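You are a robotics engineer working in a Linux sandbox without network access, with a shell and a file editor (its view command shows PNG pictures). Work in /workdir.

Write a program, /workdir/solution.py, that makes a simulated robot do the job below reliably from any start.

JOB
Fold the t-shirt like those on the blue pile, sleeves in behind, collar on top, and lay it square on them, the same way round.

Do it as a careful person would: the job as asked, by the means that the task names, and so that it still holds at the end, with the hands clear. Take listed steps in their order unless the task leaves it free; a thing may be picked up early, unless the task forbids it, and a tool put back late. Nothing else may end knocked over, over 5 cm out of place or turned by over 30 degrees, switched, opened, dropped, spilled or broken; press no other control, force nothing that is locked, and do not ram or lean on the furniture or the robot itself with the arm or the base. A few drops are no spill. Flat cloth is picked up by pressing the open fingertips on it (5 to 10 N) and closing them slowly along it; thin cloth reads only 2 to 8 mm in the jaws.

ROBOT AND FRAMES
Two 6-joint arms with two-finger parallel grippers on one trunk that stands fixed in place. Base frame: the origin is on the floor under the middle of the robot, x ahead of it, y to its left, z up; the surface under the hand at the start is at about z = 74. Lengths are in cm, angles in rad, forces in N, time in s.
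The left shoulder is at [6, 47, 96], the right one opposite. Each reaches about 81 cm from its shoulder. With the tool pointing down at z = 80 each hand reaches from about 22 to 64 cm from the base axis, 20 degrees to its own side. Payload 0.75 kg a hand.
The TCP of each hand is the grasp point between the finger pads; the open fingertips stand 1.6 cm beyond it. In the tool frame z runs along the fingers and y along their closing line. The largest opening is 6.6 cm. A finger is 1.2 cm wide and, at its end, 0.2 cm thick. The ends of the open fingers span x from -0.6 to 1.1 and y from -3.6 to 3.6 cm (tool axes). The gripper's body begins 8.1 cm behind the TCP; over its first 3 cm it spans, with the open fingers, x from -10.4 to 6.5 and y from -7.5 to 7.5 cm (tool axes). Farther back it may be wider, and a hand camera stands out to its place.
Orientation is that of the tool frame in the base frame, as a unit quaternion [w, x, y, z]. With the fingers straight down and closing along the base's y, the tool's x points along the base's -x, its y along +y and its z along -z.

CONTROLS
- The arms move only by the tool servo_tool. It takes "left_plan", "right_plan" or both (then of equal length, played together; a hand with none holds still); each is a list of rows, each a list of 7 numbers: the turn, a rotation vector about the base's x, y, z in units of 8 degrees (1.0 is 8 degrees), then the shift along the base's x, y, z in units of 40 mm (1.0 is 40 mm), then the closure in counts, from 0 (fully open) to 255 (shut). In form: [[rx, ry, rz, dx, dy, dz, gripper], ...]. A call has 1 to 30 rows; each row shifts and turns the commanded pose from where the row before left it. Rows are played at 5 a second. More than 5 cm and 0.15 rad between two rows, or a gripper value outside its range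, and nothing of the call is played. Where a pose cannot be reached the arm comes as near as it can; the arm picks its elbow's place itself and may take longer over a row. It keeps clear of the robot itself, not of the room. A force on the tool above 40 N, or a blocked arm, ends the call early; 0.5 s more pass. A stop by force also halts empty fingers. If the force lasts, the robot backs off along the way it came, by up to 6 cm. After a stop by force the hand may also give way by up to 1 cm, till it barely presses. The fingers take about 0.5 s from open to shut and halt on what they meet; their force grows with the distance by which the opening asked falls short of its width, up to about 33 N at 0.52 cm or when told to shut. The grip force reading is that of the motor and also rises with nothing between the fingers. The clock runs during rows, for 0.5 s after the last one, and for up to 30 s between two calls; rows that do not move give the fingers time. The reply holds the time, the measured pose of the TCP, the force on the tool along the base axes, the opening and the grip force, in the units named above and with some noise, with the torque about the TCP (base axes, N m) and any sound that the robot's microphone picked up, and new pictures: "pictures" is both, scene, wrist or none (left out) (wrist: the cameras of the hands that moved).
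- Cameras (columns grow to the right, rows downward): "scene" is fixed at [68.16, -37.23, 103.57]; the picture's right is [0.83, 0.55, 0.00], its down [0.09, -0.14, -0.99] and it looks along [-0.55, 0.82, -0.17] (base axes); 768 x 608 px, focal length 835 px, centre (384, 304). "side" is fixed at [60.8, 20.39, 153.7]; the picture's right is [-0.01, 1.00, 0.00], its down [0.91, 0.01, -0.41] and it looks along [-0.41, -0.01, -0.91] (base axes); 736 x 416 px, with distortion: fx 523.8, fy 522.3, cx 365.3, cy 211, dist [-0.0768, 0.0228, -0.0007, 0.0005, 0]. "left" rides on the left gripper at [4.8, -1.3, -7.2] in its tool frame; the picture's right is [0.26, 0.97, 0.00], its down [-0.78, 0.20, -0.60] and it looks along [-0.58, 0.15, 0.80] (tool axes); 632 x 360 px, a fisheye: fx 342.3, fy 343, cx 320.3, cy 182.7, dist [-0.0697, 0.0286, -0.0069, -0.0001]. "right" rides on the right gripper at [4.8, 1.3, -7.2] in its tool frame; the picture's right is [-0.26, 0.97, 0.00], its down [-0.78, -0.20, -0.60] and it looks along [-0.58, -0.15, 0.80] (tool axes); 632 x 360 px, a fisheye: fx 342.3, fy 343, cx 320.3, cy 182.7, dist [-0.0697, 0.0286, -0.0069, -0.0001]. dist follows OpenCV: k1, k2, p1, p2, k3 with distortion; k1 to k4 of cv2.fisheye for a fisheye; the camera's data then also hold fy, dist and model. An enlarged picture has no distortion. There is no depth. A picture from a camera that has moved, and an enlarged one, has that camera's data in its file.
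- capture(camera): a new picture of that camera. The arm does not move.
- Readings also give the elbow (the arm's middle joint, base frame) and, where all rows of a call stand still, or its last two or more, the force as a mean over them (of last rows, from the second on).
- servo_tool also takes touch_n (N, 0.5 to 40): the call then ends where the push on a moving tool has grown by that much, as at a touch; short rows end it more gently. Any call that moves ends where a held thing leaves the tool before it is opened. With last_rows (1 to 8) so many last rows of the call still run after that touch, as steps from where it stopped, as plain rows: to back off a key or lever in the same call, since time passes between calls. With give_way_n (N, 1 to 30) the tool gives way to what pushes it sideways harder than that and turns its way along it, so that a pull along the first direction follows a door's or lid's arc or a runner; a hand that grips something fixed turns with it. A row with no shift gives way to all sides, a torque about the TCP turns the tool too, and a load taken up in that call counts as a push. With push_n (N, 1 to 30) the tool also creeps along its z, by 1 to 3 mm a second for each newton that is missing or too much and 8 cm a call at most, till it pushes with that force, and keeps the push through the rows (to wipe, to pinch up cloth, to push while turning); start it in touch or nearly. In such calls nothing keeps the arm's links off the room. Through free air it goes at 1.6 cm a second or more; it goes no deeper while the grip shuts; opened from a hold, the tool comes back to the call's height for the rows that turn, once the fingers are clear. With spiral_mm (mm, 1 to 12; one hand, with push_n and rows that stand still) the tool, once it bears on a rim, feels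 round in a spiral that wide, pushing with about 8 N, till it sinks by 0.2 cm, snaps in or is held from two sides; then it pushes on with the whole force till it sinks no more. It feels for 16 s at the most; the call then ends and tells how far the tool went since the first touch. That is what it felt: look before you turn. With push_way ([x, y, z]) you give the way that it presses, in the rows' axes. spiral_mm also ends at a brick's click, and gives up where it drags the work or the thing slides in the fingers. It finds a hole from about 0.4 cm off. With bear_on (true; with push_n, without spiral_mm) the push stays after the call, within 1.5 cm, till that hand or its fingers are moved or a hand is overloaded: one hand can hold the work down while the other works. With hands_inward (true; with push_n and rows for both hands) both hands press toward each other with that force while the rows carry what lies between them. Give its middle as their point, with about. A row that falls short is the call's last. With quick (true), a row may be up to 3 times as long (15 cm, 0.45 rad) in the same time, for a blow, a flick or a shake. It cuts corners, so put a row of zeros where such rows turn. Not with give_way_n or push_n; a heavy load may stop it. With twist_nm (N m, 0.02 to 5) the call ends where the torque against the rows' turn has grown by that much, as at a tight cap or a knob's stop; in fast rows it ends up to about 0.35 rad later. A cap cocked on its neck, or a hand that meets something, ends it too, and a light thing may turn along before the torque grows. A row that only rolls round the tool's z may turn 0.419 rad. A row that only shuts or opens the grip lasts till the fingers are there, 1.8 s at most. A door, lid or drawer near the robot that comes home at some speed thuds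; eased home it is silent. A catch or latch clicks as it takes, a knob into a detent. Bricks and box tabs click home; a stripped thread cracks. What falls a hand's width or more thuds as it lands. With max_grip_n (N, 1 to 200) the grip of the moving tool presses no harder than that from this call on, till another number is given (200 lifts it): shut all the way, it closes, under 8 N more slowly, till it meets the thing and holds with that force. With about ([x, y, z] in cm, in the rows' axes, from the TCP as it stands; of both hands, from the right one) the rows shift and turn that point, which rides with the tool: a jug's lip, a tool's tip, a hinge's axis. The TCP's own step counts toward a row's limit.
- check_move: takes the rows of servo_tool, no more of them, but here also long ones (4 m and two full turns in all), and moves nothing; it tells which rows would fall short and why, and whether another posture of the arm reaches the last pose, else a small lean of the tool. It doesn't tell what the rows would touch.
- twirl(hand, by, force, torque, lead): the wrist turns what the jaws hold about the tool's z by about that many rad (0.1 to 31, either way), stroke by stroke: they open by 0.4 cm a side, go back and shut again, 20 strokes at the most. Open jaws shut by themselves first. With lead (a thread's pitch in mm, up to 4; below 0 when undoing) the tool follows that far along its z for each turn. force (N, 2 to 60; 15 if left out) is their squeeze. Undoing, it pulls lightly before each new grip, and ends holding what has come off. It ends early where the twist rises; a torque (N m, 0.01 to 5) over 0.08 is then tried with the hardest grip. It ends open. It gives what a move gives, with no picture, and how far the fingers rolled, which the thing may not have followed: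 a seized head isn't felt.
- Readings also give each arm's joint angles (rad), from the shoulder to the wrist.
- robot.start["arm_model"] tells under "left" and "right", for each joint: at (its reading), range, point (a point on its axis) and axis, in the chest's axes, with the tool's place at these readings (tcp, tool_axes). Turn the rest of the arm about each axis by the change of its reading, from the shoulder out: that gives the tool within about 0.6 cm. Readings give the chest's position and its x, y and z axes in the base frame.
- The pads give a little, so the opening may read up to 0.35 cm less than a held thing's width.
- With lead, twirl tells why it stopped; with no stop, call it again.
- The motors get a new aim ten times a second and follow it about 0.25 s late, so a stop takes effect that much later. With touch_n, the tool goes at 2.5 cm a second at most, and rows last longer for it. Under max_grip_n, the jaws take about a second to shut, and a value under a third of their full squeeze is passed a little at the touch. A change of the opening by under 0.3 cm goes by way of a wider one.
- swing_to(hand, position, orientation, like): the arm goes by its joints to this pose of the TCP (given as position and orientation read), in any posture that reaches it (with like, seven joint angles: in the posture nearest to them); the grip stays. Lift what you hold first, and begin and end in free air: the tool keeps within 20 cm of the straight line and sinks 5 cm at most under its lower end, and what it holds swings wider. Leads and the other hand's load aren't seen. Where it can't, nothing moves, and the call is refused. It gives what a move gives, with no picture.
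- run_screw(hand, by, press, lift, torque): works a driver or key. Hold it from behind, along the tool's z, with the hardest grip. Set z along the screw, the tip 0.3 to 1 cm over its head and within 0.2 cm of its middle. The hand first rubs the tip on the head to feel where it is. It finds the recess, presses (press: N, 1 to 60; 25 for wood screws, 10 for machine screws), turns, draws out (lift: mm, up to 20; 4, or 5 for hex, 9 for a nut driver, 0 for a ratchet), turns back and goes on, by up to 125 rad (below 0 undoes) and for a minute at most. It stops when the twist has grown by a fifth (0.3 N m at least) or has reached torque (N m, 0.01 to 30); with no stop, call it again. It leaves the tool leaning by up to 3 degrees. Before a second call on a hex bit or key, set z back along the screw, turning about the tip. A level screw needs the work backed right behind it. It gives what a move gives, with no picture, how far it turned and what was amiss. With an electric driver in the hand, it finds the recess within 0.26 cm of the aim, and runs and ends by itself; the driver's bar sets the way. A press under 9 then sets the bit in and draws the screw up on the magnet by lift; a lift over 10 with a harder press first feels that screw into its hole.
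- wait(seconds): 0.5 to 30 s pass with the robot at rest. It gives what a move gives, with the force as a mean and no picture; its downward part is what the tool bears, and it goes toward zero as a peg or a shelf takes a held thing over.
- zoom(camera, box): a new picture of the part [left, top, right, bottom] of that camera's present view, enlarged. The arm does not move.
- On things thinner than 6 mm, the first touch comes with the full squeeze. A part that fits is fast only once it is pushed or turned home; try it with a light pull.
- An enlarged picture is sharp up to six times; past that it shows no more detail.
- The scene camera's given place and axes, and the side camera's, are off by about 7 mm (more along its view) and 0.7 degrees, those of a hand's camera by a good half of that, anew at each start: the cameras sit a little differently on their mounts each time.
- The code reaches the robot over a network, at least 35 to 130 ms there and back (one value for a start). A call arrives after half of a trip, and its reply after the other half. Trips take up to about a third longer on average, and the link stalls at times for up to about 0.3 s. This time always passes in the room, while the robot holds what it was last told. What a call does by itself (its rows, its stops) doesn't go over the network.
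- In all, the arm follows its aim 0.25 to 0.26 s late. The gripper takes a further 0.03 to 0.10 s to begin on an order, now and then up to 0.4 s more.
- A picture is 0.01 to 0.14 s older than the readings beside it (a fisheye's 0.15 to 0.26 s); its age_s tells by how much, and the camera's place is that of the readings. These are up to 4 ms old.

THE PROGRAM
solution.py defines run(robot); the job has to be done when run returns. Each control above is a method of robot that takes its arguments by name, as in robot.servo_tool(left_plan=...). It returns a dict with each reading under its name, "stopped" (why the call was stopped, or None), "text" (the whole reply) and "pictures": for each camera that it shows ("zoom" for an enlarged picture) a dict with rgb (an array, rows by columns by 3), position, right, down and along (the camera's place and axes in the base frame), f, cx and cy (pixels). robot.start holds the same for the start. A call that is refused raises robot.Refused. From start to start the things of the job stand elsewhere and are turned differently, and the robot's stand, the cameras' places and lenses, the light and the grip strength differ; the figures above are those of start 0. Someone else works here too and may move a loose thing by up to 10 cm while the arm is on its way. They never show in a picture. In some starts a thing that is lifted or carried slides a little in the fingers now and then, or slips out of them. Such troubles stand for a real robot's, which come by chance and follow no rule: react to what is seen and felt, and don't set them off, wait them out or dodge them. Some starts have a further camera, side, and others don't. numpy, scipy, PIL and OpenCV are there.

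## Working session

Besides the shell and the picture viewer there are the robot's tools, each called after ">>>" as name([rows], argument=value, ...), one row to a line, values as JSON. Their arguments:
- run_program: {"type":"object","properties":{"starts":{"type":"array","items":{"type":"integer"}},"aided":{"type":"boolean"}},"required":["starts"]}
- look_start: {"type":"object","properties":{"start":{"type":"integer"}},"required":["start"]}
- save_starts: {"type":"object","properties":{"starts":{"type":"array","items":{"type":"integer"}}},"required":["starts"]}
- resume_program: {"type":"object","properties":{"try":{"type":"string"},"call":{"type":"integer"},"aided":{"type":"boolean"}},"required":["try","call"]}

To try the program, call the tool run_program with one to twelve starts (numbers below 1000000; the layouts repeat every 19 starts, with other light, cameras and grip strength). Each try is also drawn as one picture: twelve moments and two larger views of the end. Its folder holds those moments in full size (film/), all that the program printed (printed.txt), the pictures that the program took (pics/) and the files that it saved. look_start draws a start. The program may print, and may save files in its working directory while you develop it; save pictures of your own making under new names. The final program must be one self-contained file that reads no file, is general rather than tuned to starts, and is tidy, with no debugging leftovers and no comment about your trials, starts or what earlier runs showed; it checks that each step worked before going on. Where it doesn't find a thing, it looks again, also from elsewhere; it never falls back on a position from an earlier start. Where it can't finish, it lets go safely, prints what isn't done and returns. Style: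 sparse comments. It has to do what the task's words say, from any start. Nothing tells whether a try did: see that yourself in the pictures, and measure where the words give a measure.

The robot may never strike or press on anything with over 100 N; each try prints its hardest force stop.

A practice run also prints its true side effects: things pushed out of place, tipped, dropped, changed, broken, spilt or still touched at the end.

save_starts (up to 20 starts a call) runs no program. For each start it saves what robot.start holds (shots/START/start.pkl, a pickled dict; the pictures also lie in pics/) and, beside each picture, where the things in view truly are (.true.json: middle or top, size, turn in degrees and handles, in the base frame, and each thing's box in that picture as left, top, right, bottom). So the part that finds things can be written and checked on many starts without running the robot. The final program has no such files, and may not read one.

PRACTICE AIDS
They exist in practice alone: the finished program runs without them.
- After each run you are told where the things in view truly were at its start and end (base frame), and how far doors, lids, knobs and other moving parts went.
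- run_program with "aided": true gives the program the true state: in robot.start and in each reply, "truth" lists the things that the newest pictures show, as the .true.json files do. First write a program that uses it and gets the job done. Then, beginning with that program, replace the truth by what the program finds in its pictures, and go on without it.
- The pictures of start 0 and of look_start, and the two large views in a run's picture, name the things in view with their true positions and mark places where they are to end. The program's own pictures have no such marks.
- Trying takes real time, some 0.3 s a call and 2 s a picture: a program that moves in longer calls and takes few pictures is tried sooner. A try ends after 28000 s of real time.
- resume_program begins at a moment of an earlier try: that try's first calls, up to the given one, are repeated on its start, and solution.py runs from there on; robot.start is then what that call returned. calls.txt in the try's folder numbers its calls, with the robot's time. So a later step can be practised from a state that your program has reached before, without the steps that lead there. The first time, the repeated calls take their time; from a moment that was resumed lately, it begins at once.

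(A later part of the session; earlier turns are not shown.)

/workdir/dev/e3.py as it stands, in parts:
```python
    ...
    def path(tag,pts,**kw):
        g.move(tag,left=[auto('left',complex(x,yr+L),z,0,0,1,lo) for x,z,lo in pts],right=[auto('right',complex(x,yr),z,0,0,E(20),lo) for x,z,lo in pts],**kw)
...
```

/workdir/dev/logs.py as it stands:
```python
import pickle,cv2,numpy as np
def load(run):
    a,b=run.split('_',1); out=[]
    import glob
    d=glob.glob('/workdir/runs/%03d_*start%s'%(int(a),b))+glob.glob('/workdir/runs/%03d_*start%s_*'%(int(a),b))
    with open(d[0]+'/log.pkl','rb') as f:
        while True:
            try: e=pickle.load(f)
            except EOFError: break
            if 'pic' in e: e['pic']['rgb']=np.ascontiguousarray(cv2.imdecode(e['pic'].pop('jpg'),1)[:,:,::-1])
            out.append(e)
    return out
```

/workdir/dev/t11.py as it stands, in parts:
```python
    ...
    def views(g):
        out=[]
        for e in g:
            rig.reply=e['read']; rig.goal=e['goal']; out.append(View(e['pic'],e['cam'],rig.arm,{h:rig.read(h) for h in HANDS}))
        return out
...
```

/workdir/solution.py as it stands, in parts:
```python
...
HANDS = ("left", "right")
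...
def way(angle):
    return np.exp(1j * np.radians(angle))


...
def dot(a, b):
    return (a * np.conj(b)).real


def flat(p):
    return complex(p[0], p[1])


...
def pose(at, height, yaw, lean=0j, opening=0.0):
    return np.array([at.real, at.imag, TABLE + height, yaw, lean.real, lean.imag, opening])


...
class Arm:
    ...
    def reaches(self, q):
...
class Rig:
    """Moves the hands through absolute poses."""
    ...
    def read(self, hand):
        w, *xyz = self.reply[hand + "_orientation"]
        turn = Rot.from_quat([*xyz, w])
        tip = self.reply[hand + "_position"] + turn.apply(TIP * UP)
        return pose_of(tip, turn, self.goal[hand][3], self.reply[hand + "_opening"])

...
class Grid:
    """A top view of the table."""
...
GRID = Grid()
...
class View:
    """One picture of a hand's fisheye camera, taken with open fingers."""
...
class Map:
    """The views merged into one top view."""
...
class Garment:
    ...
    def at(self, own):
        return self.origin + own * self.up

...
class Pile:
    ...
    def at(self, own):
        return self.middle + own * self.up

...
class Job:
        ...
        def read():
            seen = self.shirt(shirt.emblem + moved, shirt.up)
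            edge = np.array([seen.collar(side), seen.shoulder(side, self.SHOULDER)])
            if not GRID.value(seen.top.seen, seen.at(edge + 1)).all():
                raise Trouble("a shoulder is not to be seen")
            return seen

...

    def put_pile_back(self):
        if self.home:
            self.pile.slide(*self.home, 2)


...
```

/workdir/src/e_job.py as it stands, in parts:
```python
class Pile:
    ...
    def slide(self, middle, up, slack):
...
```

View /tmp/a.png

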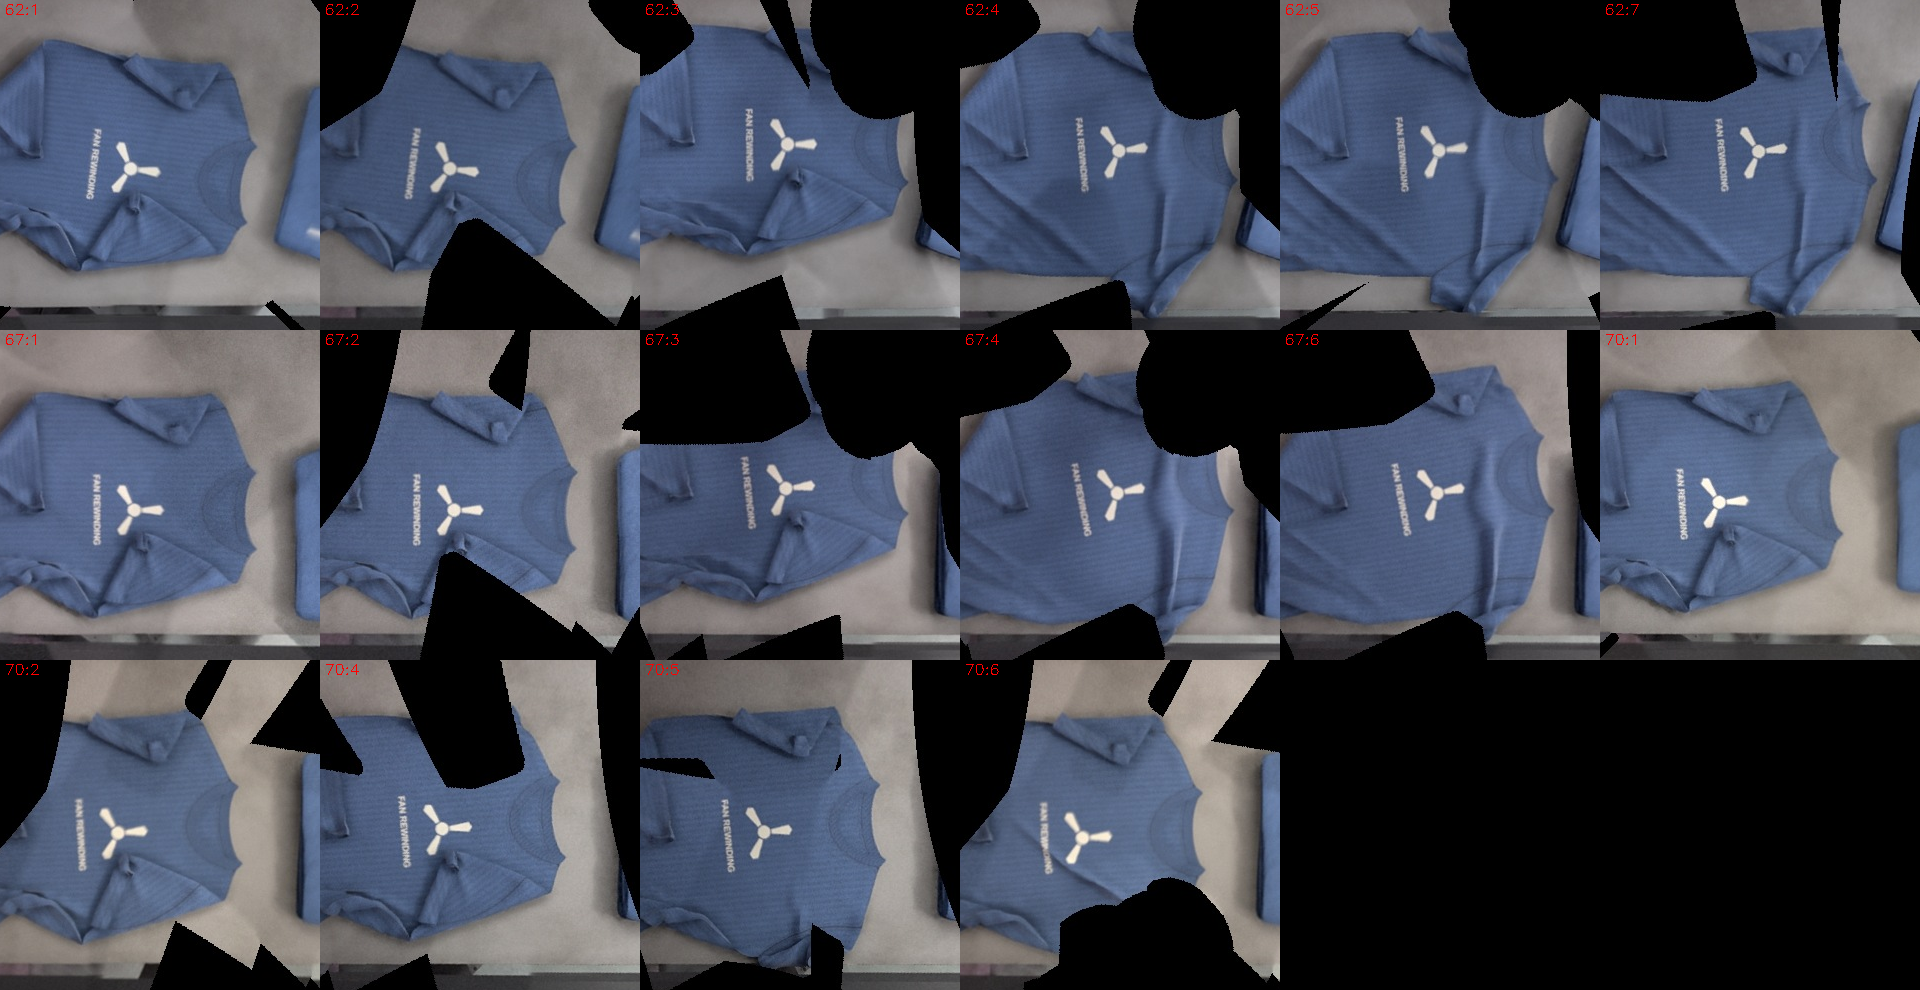

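```bash
cd /workdir && grep -v "    T \|   P[01]" runs/014_start70/out.txt | sed -n '7,40p' | sed 's/take_shoulders\.//;s/look_at_shoulder.find.shirt//' | tr -s ' ' | cut -c1-150; cat > /tmp/r.py <<'EOF'
import sys,pickle; sys.path.insert(0,'/workdir')
import numpy as np, solution as S
from solution import *
S.say=lambda *a:0
class R: start=pickle.load(open('shots/1/start.pkl','rb'))
rig=Rig(R); a=rig.arm['left']; print(a.upper,a.fore,a.hand)
for hand,b,yaw in(('left',-69,111),('left',-69,91),('right',32,32),('right',32,52)):
  a=rig.arm[hand]
  for lean in(20,30,39,45,51,54,60,66):
    r=[d for d in np.arange(50,85,.25) if a.reaches(pose(a.foot+d*way(b),-1.3,yaw,lean*way(yaw)*np.sign(dot(way(yaw),way(b)))))]
    print(hand,yaw,lean,r and r[-1],end=' | ')
  print()
EOF
python /tmp/r.py; grep -h errors runs/014_start6[27]/out.txt
```

```text
 seen find_things.__init__ (39.5-43j) ang -0.8 score 0.00
MAP 2 
 seen (45.3+6.1j) ang -87.2 score 1.03
 SHOULDER right [23.5 +8.1j 19.2+17.6j 18.1+19.9j 17.4+21.6j]
31 take.pinch.press.approach t=32/88 r p=[ 62.5 -11. 23.9] yaw=52 ln=34 err=[-0.5 -0.1 -0.3] F=[-9. -6. -2.] op=3.52
32 take.pinch.press.approach t=34/90 r p=[65.5 -9. 4.3] yaw=51 ln=39 err=[-0.6 -0.2 -0.2] F=[-8. -4. 2.] op=3.52
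33 take.pinch.press.settle t=34/96 r p=[66. -8.8 0.4] yaw=51 ln=40 err=[-0.7 -0.2 -0.2] F=[-9. -4. 4.] op=3.52
35 take.pinch.press t=35/110 r p=[66.2 -8.6 0.3] yaw=50 ln=40 err=[-0.5 -0.1 0.3] F=[-8. -4. 7.] op=3.52
37 take.pinch.shut t=37/161 r p=[66.4 -8.1 0.4] yaw=51 ln=43 err=[-0.3 0.4 0.5] F=[5. 4. 7.] op=0.22
 TROUBLE drag.leaning._t ('a place that is needed lies out of reach',)
39 let_go t=39/197 r p=[66.5 -8.8 0.4] yaw=50 ln=42 err=[-0.2 -0.2 -0.5] F=[8. 4. 1.] op=4.02
41 let_go.rise t=40/225 r p=[ 63.2 -10.8 19.8] yaw=52 ln=31 err=[-0.3 -0.1 -2.4] F=[ 0. 1. -3.] op=4.04
MAP 3 find.<lambda>.shirt
 seen find.<lambda>.shirt (46.2+5.5j) ang -85.7 score 0.96
MAP 4 bare_shoulder.
 seen bare_shoulder. (46.2+5.5j) ang -85.0 score 0.97
 tip (0.6-7j) extent 23.4 43.6
58 bare_shoulder.open_sleeve.approach t=56/261 l p=[36.3 7.8 24. ] yaw=3 ln=1 err=[-0.1 0.1 -0. ] F=[-2. 2. 0.] op=4.5
59 bare_shoulder.open_sleeve.approach t=58/264 l p=[38.5 5. 5.5] yaw=3 ln=2 err=[-0.5 0.6 -0.2] F=[-4. 5. 1.] op=4.5
60 bare_shoulder.open_sleeve.settle t=58/271 l p=[39. 4.4 1.8] yaw=3 ln=2 err=[-0.6 0.6 -0.1] F=[-4. 5. 1.] op=4.5
62 bare_shoulder.open_sleeve.shut t=61/319 l p=[39.2 4.2 1.6] yaw=3 ln=2 err=[-0.4 0.4 -0.1] F=[-4. 5. 1.] op=0.22
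64 bare_shoulder.open_sleeve t=65/412 l p=[22.2 -5.6 9. ] yaw=3 ln=2 err=[-0.1 0.3 -0.1] F=[-2. 9. -1.] op=0.22
65 bare_shoulder.open_sleeve t=66/432 l p=[22.2 -5.4 9.3] yaw=2 ln=2 err=[-0.1 0.4 -0.8] F=[-2. 6. -2.] op=3.0
66 bare_shoulder.open_sleeve.rise t=68/449 l p=[22.2 -5.7 20.2] yaw=1 ln=0 err=[ 0.1 0.1 -1.9] F=[ 1. -3. -1.] op=3.0
MAP 5 bare_shoulder.
 seen bare_shoulder. (45.6+4.8j) ang -84.2 score 0.94
 tip None extent 22.6 35.9
 SHOULDER left [22.7 -8.j 18.6-17.5j 17.6-19.8j 17. -21.5j]
71 take.pinch.press.approach t=74/459 l p=[ 26.8 -11.6 23.7] yaw=77 ln=23 err=[-0.2 0.6 -0.3] F=[-3. 8. -3.] op=3.5
72 take.pinch.press.approach t=76/461 l p=[ 27.2 -11.8 3.4] yaw=79 ln=13 err=[-0.1 0.5 -0.6] F=[-2. 3. 2.] op=3.5
73 take.pinch.press.settle t=76/468 l p=[ 27.3 -12.2 0.4] yaw=79 ln=13 err=[ 0. 0.6 -0.2] F=[-3. 8. 6.] op=3.5
75 take.pinch.press t=77/485 l p=[ 27.4 -12.5 0.4] yaw=79 ln=13 err=[0.1 0.4 0.1] F=[-4. 10. 5.] op=3.5
77 take.pinch.press t=78/503 l p=[ 27.5 -12.7 0.3] yaw=79 ln=14 err=[0.2 0.2 0.5] F=[-4. 9. 10.] op=3.52
79 take.pinch.shut t=81/570 l p=[ 27.6 -12.8 0.3] yaw=79 ln=14 err=[0.3 0. 0.7] F=[-0. 1. 8.] op=0.32
30.58518759138155 30.00428302759458 21.571932805815266
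left 111 20 [] | left 111 30 [] | left 111 39 [] | left 111 45 [] | left 111 51 [] | left 111 54 [] | left 111 60 [] | left 111 66 [] | 
left 91 20 65.75 | left 91 30 68.5 | left 91 39 [] | left 91 45 [] | left 91 51 [] | left 91 54 [] | left 91 60 [] | left 91 66 [] | 
right 32 20 66.25 | right 32 30 69.25 | right 32 39 71.25 | right 32 45 [] | right 32 51 [] | right 32 54 [] | right 32 60 [] | right 32 66 [] | 
right 52 20 65.75 | right 52 30 68.5 | right 52 39 70.25 | right 52 45 [] | right 52 51 [] | right 52 54 [] | right 52 60 [] | right 52 66 [] | 
errors [-1.6  0.3  0.3  4.2  0.3 -0.7] [-1.5 -0.1 -0.1  4.  -0.1 -0.4]
errors [-0.  -0.2 -0.2 -1.1 -0.4 -2.8] [-0.4 -0.1 -0.1  0.1 -0.1  2.1]
```

```bash
cd /workdir && cat dev/t11.py dev/final.py; for s in 57 58 59 60 64 69 70 71 74 75; do f=runs/014_start$s/out.txt; echo "== $(head -1 $f | sed 's/wall.*//') $s $(grep ' box ' $f | head -1 | sed 's/.*ang//')"; grep "fold_across.carry\|seen look_at_half.find.shirt\|HALF" $f | tail -10 | head -8 | sed 's/fold_across.carry t=[0-9/]* //;s/yaw.*err/err/;s/print.*hems//' | tr -s ' ' | cut -c1-90 | paste - - ; done
```

```text
# replays the perception on logged pictures
import sys,pickle,time; sys.path[:0]=['/workdir','/workdir/dev']
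import numpy as np, solution as S
from solution import *
from logs import load
for run in sys.argv[1:]:
    L=load(run); k=int(run.split('_')[1])%19
    class R: start=pickle.load(open(f'/workdir/shots/{k}/start.pkl','rb'))
    job=Job(R); rig=job.rig; groups=[]
    for e in L:
        if e['cam'] not in HANDS or not any(w in e['tag'] for w in('survey','glance','learn','find')): continue
        if not groups or e['tag']!=groups[-1][-1]['tag'] or e['n']-groups[-1][-1]['n']>3: groups.append([])
        groups[-1].append(e)
    for h in HANDS: rig.arm[h].errors=L[-1]['errors'][h]
    def views(g):
        out=[]
        for e in g:
            rig.reply=e['read']; rig.goal=e['goal']; out.append(View(e['pic'],e['cam'],rig.arm,{h:rig.read(h) for h in HANDS}))
        return out
    o=[]; laid=False
    for g in groups:
        tag=g[0]['tag']; job.eye.views=views(g)[-8:]
        P=[t for e in g for t in e['truth'] or [] if 'folded blue' in t['name'] and t['centre'][2]>76]
        def perr(): return 'P(%.1f,%.1f,%.0f)'%(*(lambda z:(z.real,z.imag))(-job.pile.own(flat(P[0]['centre']))),angle(job.pile.up/way(P[0]['yaw']+90))) if P else 'P?'
        try:
            if tag=='learn' and len(g)==8: continue
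            if 'learn' in tag:
                job.find_things(); p=job.pile; o.append('%.1fx%.1f below %.1f grip %s hem %.1f'%(p.length,p.width,p.length/2+p.emblem.real,np.round(job.flat.shoulder(1j,8.8)+3*(1j-.45),1),job.flat.extent(-1))); o.append(perr())
            elif 'shoulder' in tag:
                s=job.shirt(job.flat.emblem,job.flat.up); side=job.SIDE[g[0]['cam']]; o.append('S%.2f/%.0f/%.1f'%(s.score,angle(s.up),(s.collar(side)-s.shoulder(side,12.8)).real))
            elif 'inspect' in tag or 'grow' in tag:
                job.eye.find=lambda read:read(); e0=job.pile.emblem; ok=job.pile.grow(job.flat); o.append('G%d %s %.0f sc%.2f'%(ok,np.round(job.pile.emblem-e0,1),angle(job.pile.turn),job.pile.top_shirt().score))
            elif 'slide' in tag:
                if not P: continue
                job.pile.middle,job.pile.up=flat(P[0]['centre'])+3,way(P[0]['yaw']+100); job.pile.follow(); o.append(perr()+'%.2f'%job.pile.top_shirt().score)
            else:
                job.pile.follow(); s=job.shirt(47+24j,-1,1.0).halved(); o.append(perr()+' H%.2f %.1f'%(s.score,s.below))
        except Trouble as t: o.append('TROUBLE '+tag)
    print(run,*o)
import sys,glob,re,ast,numpy as np
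def parse(l): return {k:ast.literal_eval(v) for k,v in re.findall(r'(\w+)=(\S+)',l)}
def c(p): return complex(p[0],p[1])
def f(z): return '(%.1f,%.1f)'%(z.real,z.imag)
for run in sys.argv[1:]:
  for d in sorted(glob.glob('runs/%03d_*'%int(run)),key=lambda d:int(d.split('start')[1].split('_')[0])):
    L=open(d+'/out.txt').read().split('\n'); S={}; first={}; laid=None; flag=0
    for l in L:
        if re.match(r'    (T|P0|P1) ',l): k=l.split()[0]; S[k]=parse(l); first.setdefault(k,S[k])
        if 'fold_sides.rise' in l: flag=1
        if flag==1 and l.startswith('MAP'): laid=dict(S); flag=2
    if not laid: continue
    for name,s in(('laid',laid),(' end',S)):
        P=s['P1']; up=np.exp(1j*np.radians(P['yaw']+90)); o=lambda p:(c(p)-c(P['centre']))/up; T=s['T']
        cs=sorted(map(o,T['corners']),key=lambda z:np.angle(z)%6.283)
        print(d.split('start')[1].rjust(4),name,*map(f,cs),'neck',f(o(T['neck'])),'z%.1f'%(T['neck'][2]-77.9),'top %.1f'%(T['top_z']-77.9),'own',*[f(o(p)) for p in T['own_corners']],
          *(['P%d %.1f/%d'%(i,abs(c(s['P%d'%i]['centre'])-c(first['P%d'%i]['centre'])),s['P%d'%i]['yaw']-first['P%d'%i]['yaw']) for i in(0,1)] if name==' end' else []))
== layout 0 {}  57  -13.3  35.8 x 27.4 emblem (-5.2-0j)
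72 l p=[23.3 43.7 64.9] err=[ 0.1 -0.1 0.2] F=[-0. 0. -3.] op=0.23	72 r p=[24. 6.3 64.8] err=[ 0.5 1.3 -1.2] F=[1. 6. 4.] op=0.27
75 l p=[61.3 43.4 29.3] err=[-0.2 -0.4 -0.5] F=[-9. -1. -3.] op=0.23	75 r p=[61.3 4.9 29.1] err=[-0.3 -0.1 -0.7] F=[-8. -5. -2.] op=0.27
78 l p=[31.5 43.9 2.1] err=[0.3 0.1 0.8] F=[ 1. -0. 2.] op=0.23	78 r p=[31.2 4.8 1.5] err=[ 0.1 -0.1 0.7] F=[2. 4. 2.] op=0.27
 seen look_at_half.find.shirt (46.8+23.6j) ang -179.2 score 0.97	 HALF below 13.0 skew -3.0 [16.7+21.1j 17.2-22.9j]
== layout 1 {'curl': -15, 'drag': 14}  58  -10.7  35.9 x 27.3 emblem (-5.1-0.1j)
68 l p=[24. 43.7 65.2] err=[0.3 0.1 0.3] F=[-1. 0. -6.] op=0.23	68 r p=[24.5 6.3 65.9] err=[ 0.8 1.3 -0.8] F=[3. 8. 6.] op=0.2
71 l p=[61.8 43.2 29.5] err=[-0.3 -0.4 -0.4] F=[-7. 0. -3.] op=0.23	71 r p=[62. 5.3 30.4] err=[ 0. 0.2 -0.3] F=[-5. -5. -1.] op=0.2
74 l p=[31.5 43.8 1.9] err=[0.1 0.3 0.8] F=[ 1. -0. 3.] op=0.23	74 r p=[31.4 5.3 1.7] err=[0.3 0. 0.8] F=[-2. -4. 1.] op=0.2
 seen look_at_half.find.shirt (45.9+23.4j) ang -177.8 score 0.95	 HALF below 13.1 skew -1.8 [17.6+17.8j 15.4-25.4j]
== layout 2 {'curl': -25, 'drag': 14}  59  8.1  35.8 x 27.5 emblem (-5.3+0j)
72 l p=[23.6 43.9 64.8] err=[ 0.2 -0.2 0.3] F=[-1. -0. -6.] op=0.34	72 r p=[24.3 5.9 65.4] err=[ 0.3 1.2 -1.1] F=[2. 8. 5.] op=0.14
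75 l p=[61.4 43.2 29.3] err=[-0.3 -0.9 -0.3] F=[-8. -1. -4.] op=0.34	75 r p=[61.4 5.3 29.8] err=[-0.6 0.6 -0.8] F=[-8. -6. -2.] op=0.14
78 l p=[31.3 44. 1.8] err=[ 0.1 -0.1 0.8] F=[ 1. -1. 2.] op=0.34	78 r p=[31.3 4.8 1.6] err=[-0.2 -0.1 0.6] F=[2. 4. 1.] op=0.14
 seen look_at_half.find.shirt (47.5+24.1j) ang 179.2 score 0.97	 HALF below 12.1 skew -3.3 [18.7+17.9j 16.4-23.2j]
== layout 3 {'curl': -15}  60  -8.3  35.3 x 26.8 emblem (-5.3-0.1j)
66 l p=[23. 43.8 64.4] err=[ 0.2 -0.2 0.3] F=[-1. -1. -9.] op=0.31	66 r p=[23.2 6.3 64.9] err=[ 0.6 1.3 -1.5] F=[ 1. 2. -2.] op=0.23
69 l p=[61. 43.5 28.4] err=[-0.2 -0.6 -0.4] F=[-10. 0. -5.] op=0.31	69 r p=[60.6 5.3 29.4] err=[-0.4 0.1 -0.7] F=[-7. -6. -1.] op=0.23
72 l p=[31.4 43.7 1.6] err=[ 0.3 -0.3 0.6] F=[ 1. -2. 2.] op=0.31	72 r p=[30.7 5.4 1.5] err=[-0.2 -0. 0.5] F=[1. 5. 1.] op=0.23
 seen look_at_half.find.shirt (45.4+22.4j) ang 179.2 score 0.96	 HALF below 14.2 skew -4.2 [15.4+22.j 14.4-23.4j]
== layout 7 {'curl': -15, 'f_in': 1.6}  64  -12.4  35.1 x 26.7 emblem (-5.3+0.1j)
70 l p=[23.1 44.2 63.8] err=[0.2 0. 0.5] F=[-1. 0. -7.] op=0.19	70 r p=[23.8 6.3 63.1] err=[ 0.3 1.6 -1.5] F=[ 0. 1. -2.] op=0.26
73 l p=[60.4 43.9 28.6] err=[-0.3 -0.4 -0.2] F=[-9. -0. -2.] op=0.19	73 r p=[60.8 4.5 28.2] err=[-0.2 0.1 -0.8] F=[-7. -6. 0.] op=0.26
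76 l p=[31.3 44.3 2. ] err=[0.2 0.1 0.8] F=[1. 1. 2.] op=0.19	76 r p=[31.1 4.3 1.5] err=[-0.1 0. 0.7] F=[ 0. -2. 2.] op=0.26
 seen look_at_half.find.shirt (47.3+23.8j) ang 177.8 score 0.97	 HALF below 12.3 skew -4.7 [15.+20.7j 18.-20.3j]
== layout 12 {'curl': -25}  69  -2.1  35.7 x 27.2 emblem (-5.5+0.1j)
74 l p=[23.9 43.6 65.1] err=[ 0.3 -0.2 0.6] F=[-0. 0. -6.] op=0.18	74 r p=[24.5 6.4 66. ] err=[ 0.6 1.4 -1. ] F=[3. 8. 7.] op=0.23
77 l p=[61.4 43.1 29.2] err=[-0.5 -0.5 -0.4] F=[-10. 0. -4.] op=0.18	77 r p=[61.7 5.5 30.6] err=[-0.2 0.4 -0.5] F=[-8. -6. -2.] op=0.23
80 l p=[31.6 43.5 1.8] err=[ 0.2 -0.2 0.8] F=[ 2. -0. 2.] op=0.18	80 r p=[31.4 5.3 1.5] err=[-0. -0.1 0.1] F=[2. 4. 1.] op=0.23
 seen look_at_half.find.shirt (46.9+24.4j) ang -179.2 score 0.97	 HALF below 13.5 skew -1.8 [15.7+21.j 15.8-21.2j]
== layout 13 {'drag': 14}  70  -1.6  35.3 x 26.9 emblem (-5.4-0j)
103 l p=[22.9 43.8 64.2] err=[ 0.2 -0.2 0.3] F=[-0. 0. -7.] op=0.28	103 r p=[23.1 6.1 64.9] err=[ 0.3 1.2 -1.2] F=[-1. 1. -3.] op=0.22
106 l p=[60.4 43.5 28.4] err=[-0.5 -0.5 -0.2] F=[-7. 0. -2.] op=0.28	106 r p=[60.6 5.5 29. ] err=[-0.5 0.5 -0.8] F=[-9. -7. -2.] op=0.22
109 l p=[30.9 44.2 1.7] err=[0.1 0.1 0.8] F=[ 2. -1. 3.] op=0.28	109 r p=[30.9 5.2 1.5] err=[-0.3 0.1 0.6] F=[-0. 1. 1.] op=0.22
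 seen look_at_half.find.shirt (46.2+24.4j) ang 179.2 score 0.96	 HALF below 12.3 skew -1.0 [18.5+23.j 17.1-20.5j]
== layout 14 {'f_in': 1.6, 'brush': 0}  71  -2.3  35.5 x 27.0 emblem (-5.2-0.2j)
71 l p=[23.4 43.8 65. ] err=[ 0.2 -0.1 0.5] F=[-0. -0. -7.] op=0.34	71 r p=[23.7 6.3 65.2] err=[ 0.3 1.4 -1.1] F=[2. 6. 3.] op=0.24
74 l p=[61.3 43.2 29.3] err=[-0.3 -0.6 -0.3] F=[-8. -1. -2.] op=0.34	74 r p=[60.9 5.2 29.3] err=[-0.5 0.3 -0.8] F=[-8. -6. -2.] op=0.24
77 l p=[31.3 43.6 1.9] err=[ 0.1 -0.2 0.7] F=[ 0. -1. 2.] op=0.34	77 r p=[30.7 4.8 1.6] err=[-0.2 -0. 0.5] F=[2. 4. 2.] op=0.24
 seen look_at_half.find.shirt (45.9+23.4j) ang 177.8 score 0.97	 HALF below 13.6 skew -0.1 [15.1+22.j 16.4-22.6j]
== layout 17 {'curl': -15, 'stretch2': 3}  74  12.4  35.3 x 27.0 emblem (-5.5-0j)
70 l p=[22.4 43.6 64.3] err=[-0.1 -0.2 0.3] F=[-0. -1. -3.] op=0.31	70 r p=[23. 6.7 64.6] err=[ 0.4 1.6 -1.4] F=[ 1. 2. -2.] op=0.26
73 l p=[61. 43.1 28.3] err=[-0.1 -0.7 -0.3] F=[-7. -1. -2.] op=0.31	73 r p=[60.6 5.4 29. ] err=[-0.4 0.3 -0.6] F=[-8. -7. -1.] op=0.24
76 l p=[31.5 43.5 1.7] err=[ 0.2 -0.3 0.8] F=[ 0. -2. 2.] op=0.31	76 r p=[31. 5.2 1.6] err=[-0.2 -0.1 0.6] F=[1. 3. 1.] op=0.24
 seen look_at_half.find.shirt (47.1+23.5j) ang 177.8 score 0.95	 HALF below 12.0 skew -2.1 [19. +22.3j 18.6-23.1j]
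== layout 18 {'brush': 0}  75  1.8  35.2 x 27.0 emblem (-5.3-0.1j)
67 l p=[23.7 43.9 64. ] err=[ 0.5 -0.3 0.3] F=[ 0. -2. -5.] op=0.31	67 r p=[23.6 6.1 63.8] err=[ 0.1 1.4 -1.4] F=[ 0. 2. -3.] op=0.23
70 l p=[60.7 43.5 28.8] err=[-0.3 -0.7 -0.2] F=[-8. -1. -3.] op=0.31	70 r p=[60.7 5.1 28.9] err=[-0.5 0.5 -0.4] F=[-5. -4. -1.] op=0.23
73 l p=[30.9 43.9 1.8] err=[ 0.1 -0.3 0.6] F=[ 0. -2. 3.] op=0.31	73 r p=[30.8 4.4 1.7] err=[-0.2 0. 1. ] F=[0. 2. 3.] op=0.23
 seen look_at_half.find.shirt (46.3+23.5j) ang 176.2 score 0.98	 HALF below 12.9 skew 2.1 [18.7+23.2j 15. -17.2j]
```

```bash
cd /workdir && cat > /tmp/q.py <<'EOF'
import sys; sys.path[:0]=['/workdir','/workdir/dev']
from logs import load
L=load('14_75')
for t in L[-1]['truth']:
    if 'shirt' in t['name']: print(t)
EOF
python /tmp/q.py
cat > dev/packet.py <<'EOF'
# draws the packet in the true frame of the pile's top shirt, from the last survey
import sys,pickle,glob; sys.path[:0]=['/workdir','/workdir/dev']
import numpy as np, solution as S
from solution import *
from logs import load
S.say=lambda *a:0
run=int(sys.argv[1]); ims=[]
for d in sorted(glob.glob('/workdir/runs/%03d_*'%run),key=lambda d:int(d.split('start')[1])):
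    n=int(d.split('start')[1]); L=[e for e in load(f'{run}_{n}') if e['cam'] in HANDS and 'grow' in e['tag']][-8:]
    if not L: continue
    class R: start=pickle.load(open(f'/workdir/shots/{n%19}/start.pkl','rb'))
    rig=Rig(R); views=[]
    for h in HANDS: rig.arm[h].errors=L[-1]['errors'][h]
    for e in L:
        rig.reply=e['read']; rig.goal=e['goal']; views.append(View(e['pic'],e['cam'],rig.arm,{h:rig.read(h) for h in HANDS}))
    P=[t for e in L for t in e['truth'] or [] if 'folded blue' in t['name'] and t['centre'][2]>76]
    T=[t for e in L for t in e['truth'] or [] if 'work' in t['name']]
    if not P: P=[t for e in load(f'{run}_{n}') if 'put_pile' not in e['tag'] for t in e['truth'] or [] if 'folded blue' in t['name'] and t['centre'][2]>76]
    c,up=flat(P[-1]['centre']),way(P[-1]['yaw']+90)
    m=Map(views,4.8); k=9; g=Grid(-25-21j,25+21j,k); at=(c+g.cells*up-GRID.low)*GRID.scale
    im=cv2.remap(m.rgb.astype(np.float32),np.float32(at.imag),np.float32(at.real),cv2.INTER_CUBIC); im=np.ascontiguousarray(np.clip(im*1.3,0,255).astype(np.uint8)[::-1,::-1,::-1])
    px=lambda z:(int((21-z.imag)*k),int((25-z.real)*k))
    cv2.rectangle(im,px(18.6+14.3j),px(-18.6-14.3j),(0,255,255),1)
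    for p in T[-1]['corners']+[T[-1]['neck']]: cv2.circle(im,px((flat(p)-c)/up),3,(0,0,255),-1)
    cv2.putText(im,'%d top %.1f'%(n,T[-1]['top_z']-77.9),(4,14),0,.5,(0,0,255),1); ims.append(im)
while len(ims)%4: ims.append(ims[0]*0)
cv2.imwrite('/tmp/packet.png',np.vstack([np.hstack(ims[i:i+4]) for i in range(0,len(ims),4)]))
EOF
python dev/packet.py 14
```

```text
{'name': 'blue work t-shirt', 'centre': [41.1, -39.6, 79.1], 'corners': [[59.8, -51.7, 79.6], [55.0, -23.9, 78.6], [24.2, -28.5, 79.3], [26.9, -56.1, 79.4]], 'top_z': 82.0, 'own_corners': [[55.8, -32.0, 78.1], [53.8, -40.2, 78.1], [43.0, -38.1, 78.0], [38.6, -35.7, 79.7]], 'lies_open': 0.3, 'neck': [58.6, -37.7, 78.1]}
```

View /tmp/packet.png

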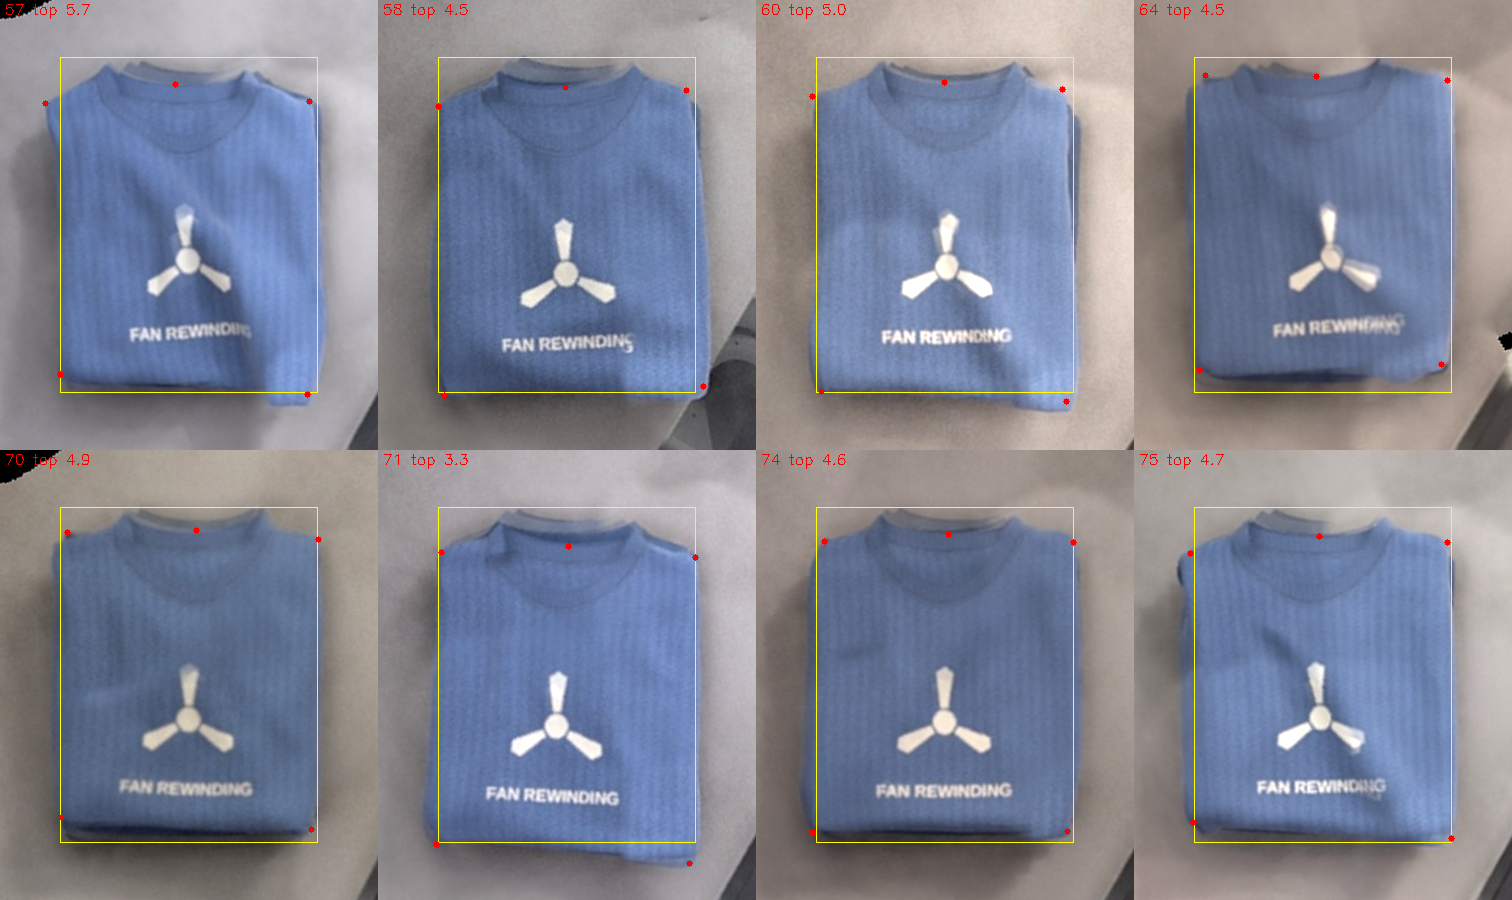

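```bash
cd /workdir && cat dev/crop.py; ls runs/014_start75 runs/014_start75/film; ls runs/014_start75/pics | tail -5
```

```text
import sys,cv2,numpy as np
sys.path.insert(0,'dev')
from logs import load
# usage: runs tag cam slice centre(x,y,z) radius_cm cols px out
runs,tag,cam,sl,c,R,cols,px,out=sys.argv[1:]; c=np.array(eval(c)); R=float(R); cols=int(cols); px=int(px); ims=[]
for run in runs.split(','):
    es=[e for e in load(run) if e['cam']==cam and tag in e['tag']]
    for e in eval('es[%s]'%sl):
        p=e['pic']; x,y,z=((c-p['position'])@np.array(p[n]) for n in('right','down','along')); u,v,r=p['f']*x/z+p['cx'],p['f']*y/z+p['cy'],p['f']*R/z
        k=px/2/r; im=cv2.warpAffine(p['rgb'][:,:,::-1],np.array([[k,0,px/2-k*u],[0,k,px/2-k*v]]),(px,px),flags=cv2.INTER_CUBIC)
        im=np.clip(im*1.45,0,255).astype(np.uint8); cv2.putText(im,f"{run} {e['n']}",(4,14),0,.5,(0,255,255),1); ims.append(im)
while len(ims)%cols: ims.append(ims[0]*0)
cv2.imwrite(out,np.vstack([np.hstack(ims[i:i+cols]) for i in range(0,len(ims),cols)]))
runs/014_start75:
calls.txt
film
film.png
log.pkl
map1.jpg
map10.jpg
map11.jpg
map2.jpg
map3.jpg
map4.jpg
map5.jpg
map6.jpg
map7.jpg
map8.jpg
map9.jpg
out.txt
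pics
printed.txt
solution.py

runs/014_start75/film:
00_0s.png
01_17s.png
02_37s.png
03_56s.png
04_72s.png
05_83s.png
06_98s.png
07_117s.png
08_141s.png
09_158s.png
10_183s.png
11_206s.png
201_right.png
205_right.json
205_right.png
207_right.json
207_right.png
```

View /workdir/runs/014_start60/film.png

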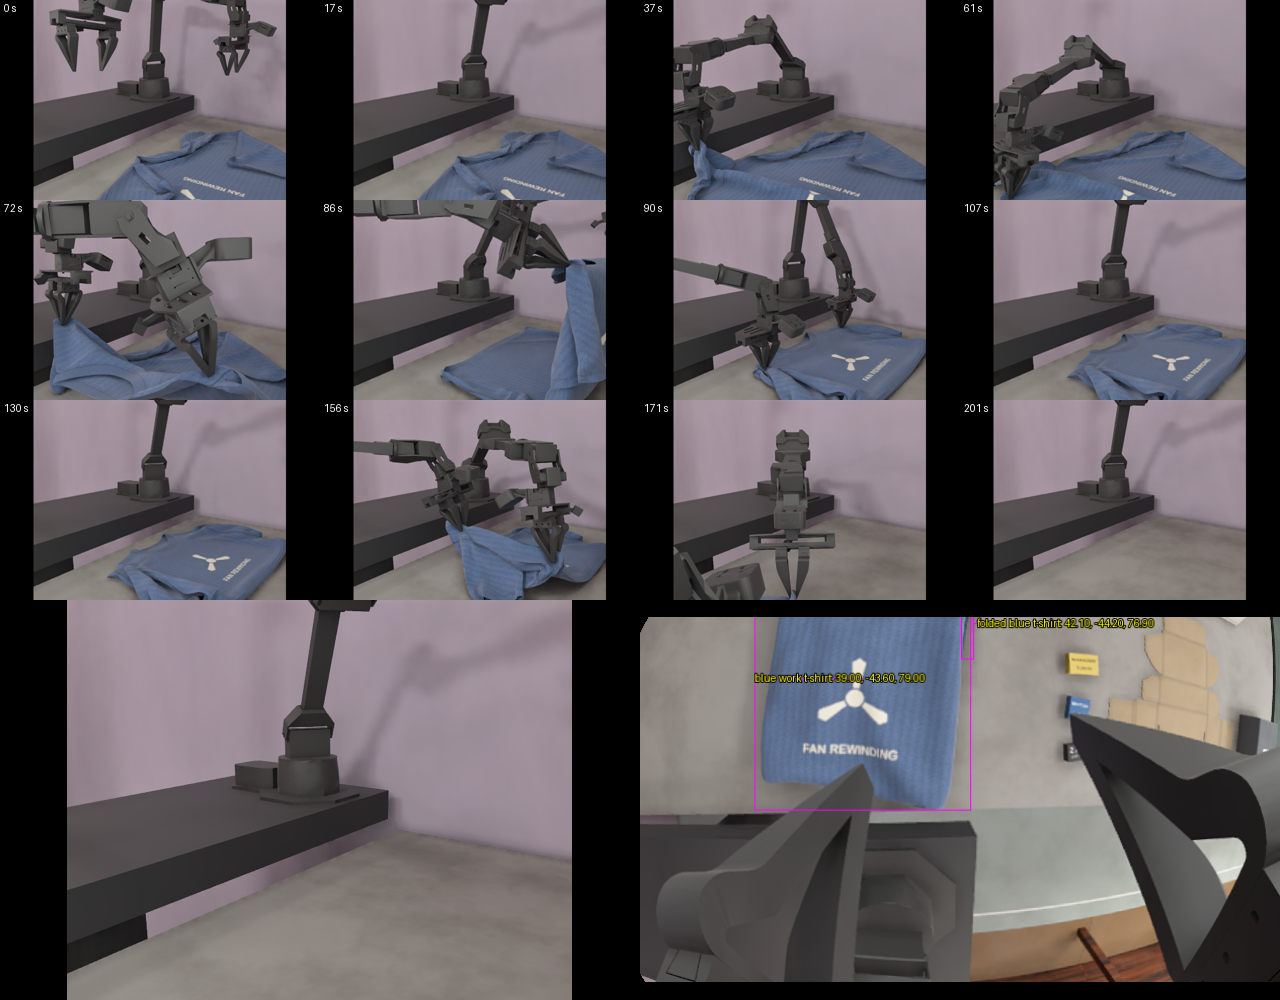

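```bash
cd /workdir && cat > /tmp/s.py <<'EOF'
import sys,glob; sys.path[:0]=['/workdir','/workdir/dev']
import numpy as np,cv2
from logs import load
ims=[]
for n in (57,58,60,64,70,71,74,75):
    L=[e for e in load(f'14_{n}') if e['cam']=='right' and e['tag'].endswith('put_pile_back.slide.stroke')]
    print(n,len(L))
    for e in L[:2]:
        im=np.clip(e['pic']['rgb'][:,:,::-1]*1.3,0,255).astype(np.uint8); im=cv2.resize(im,None,fx=.7,fy=.7,interpolation=cv2.INTER_AREA); cv2.putText(im,str(n),(4,14),0,.5,(0,0,255),1); ims.append(im)
while len(ims)%4: ims.append(ims[0]*0)
cv2.imwrite('/tmp/a.png',np.vstack([np.hstack(ims[i:i+4]) for i in range(0,len(ims),4)]))
EOF
python /tmp/s.py
```

```text
57 2
58 2
60 1
64 2
70 2
71 2
74 2
75 2
```

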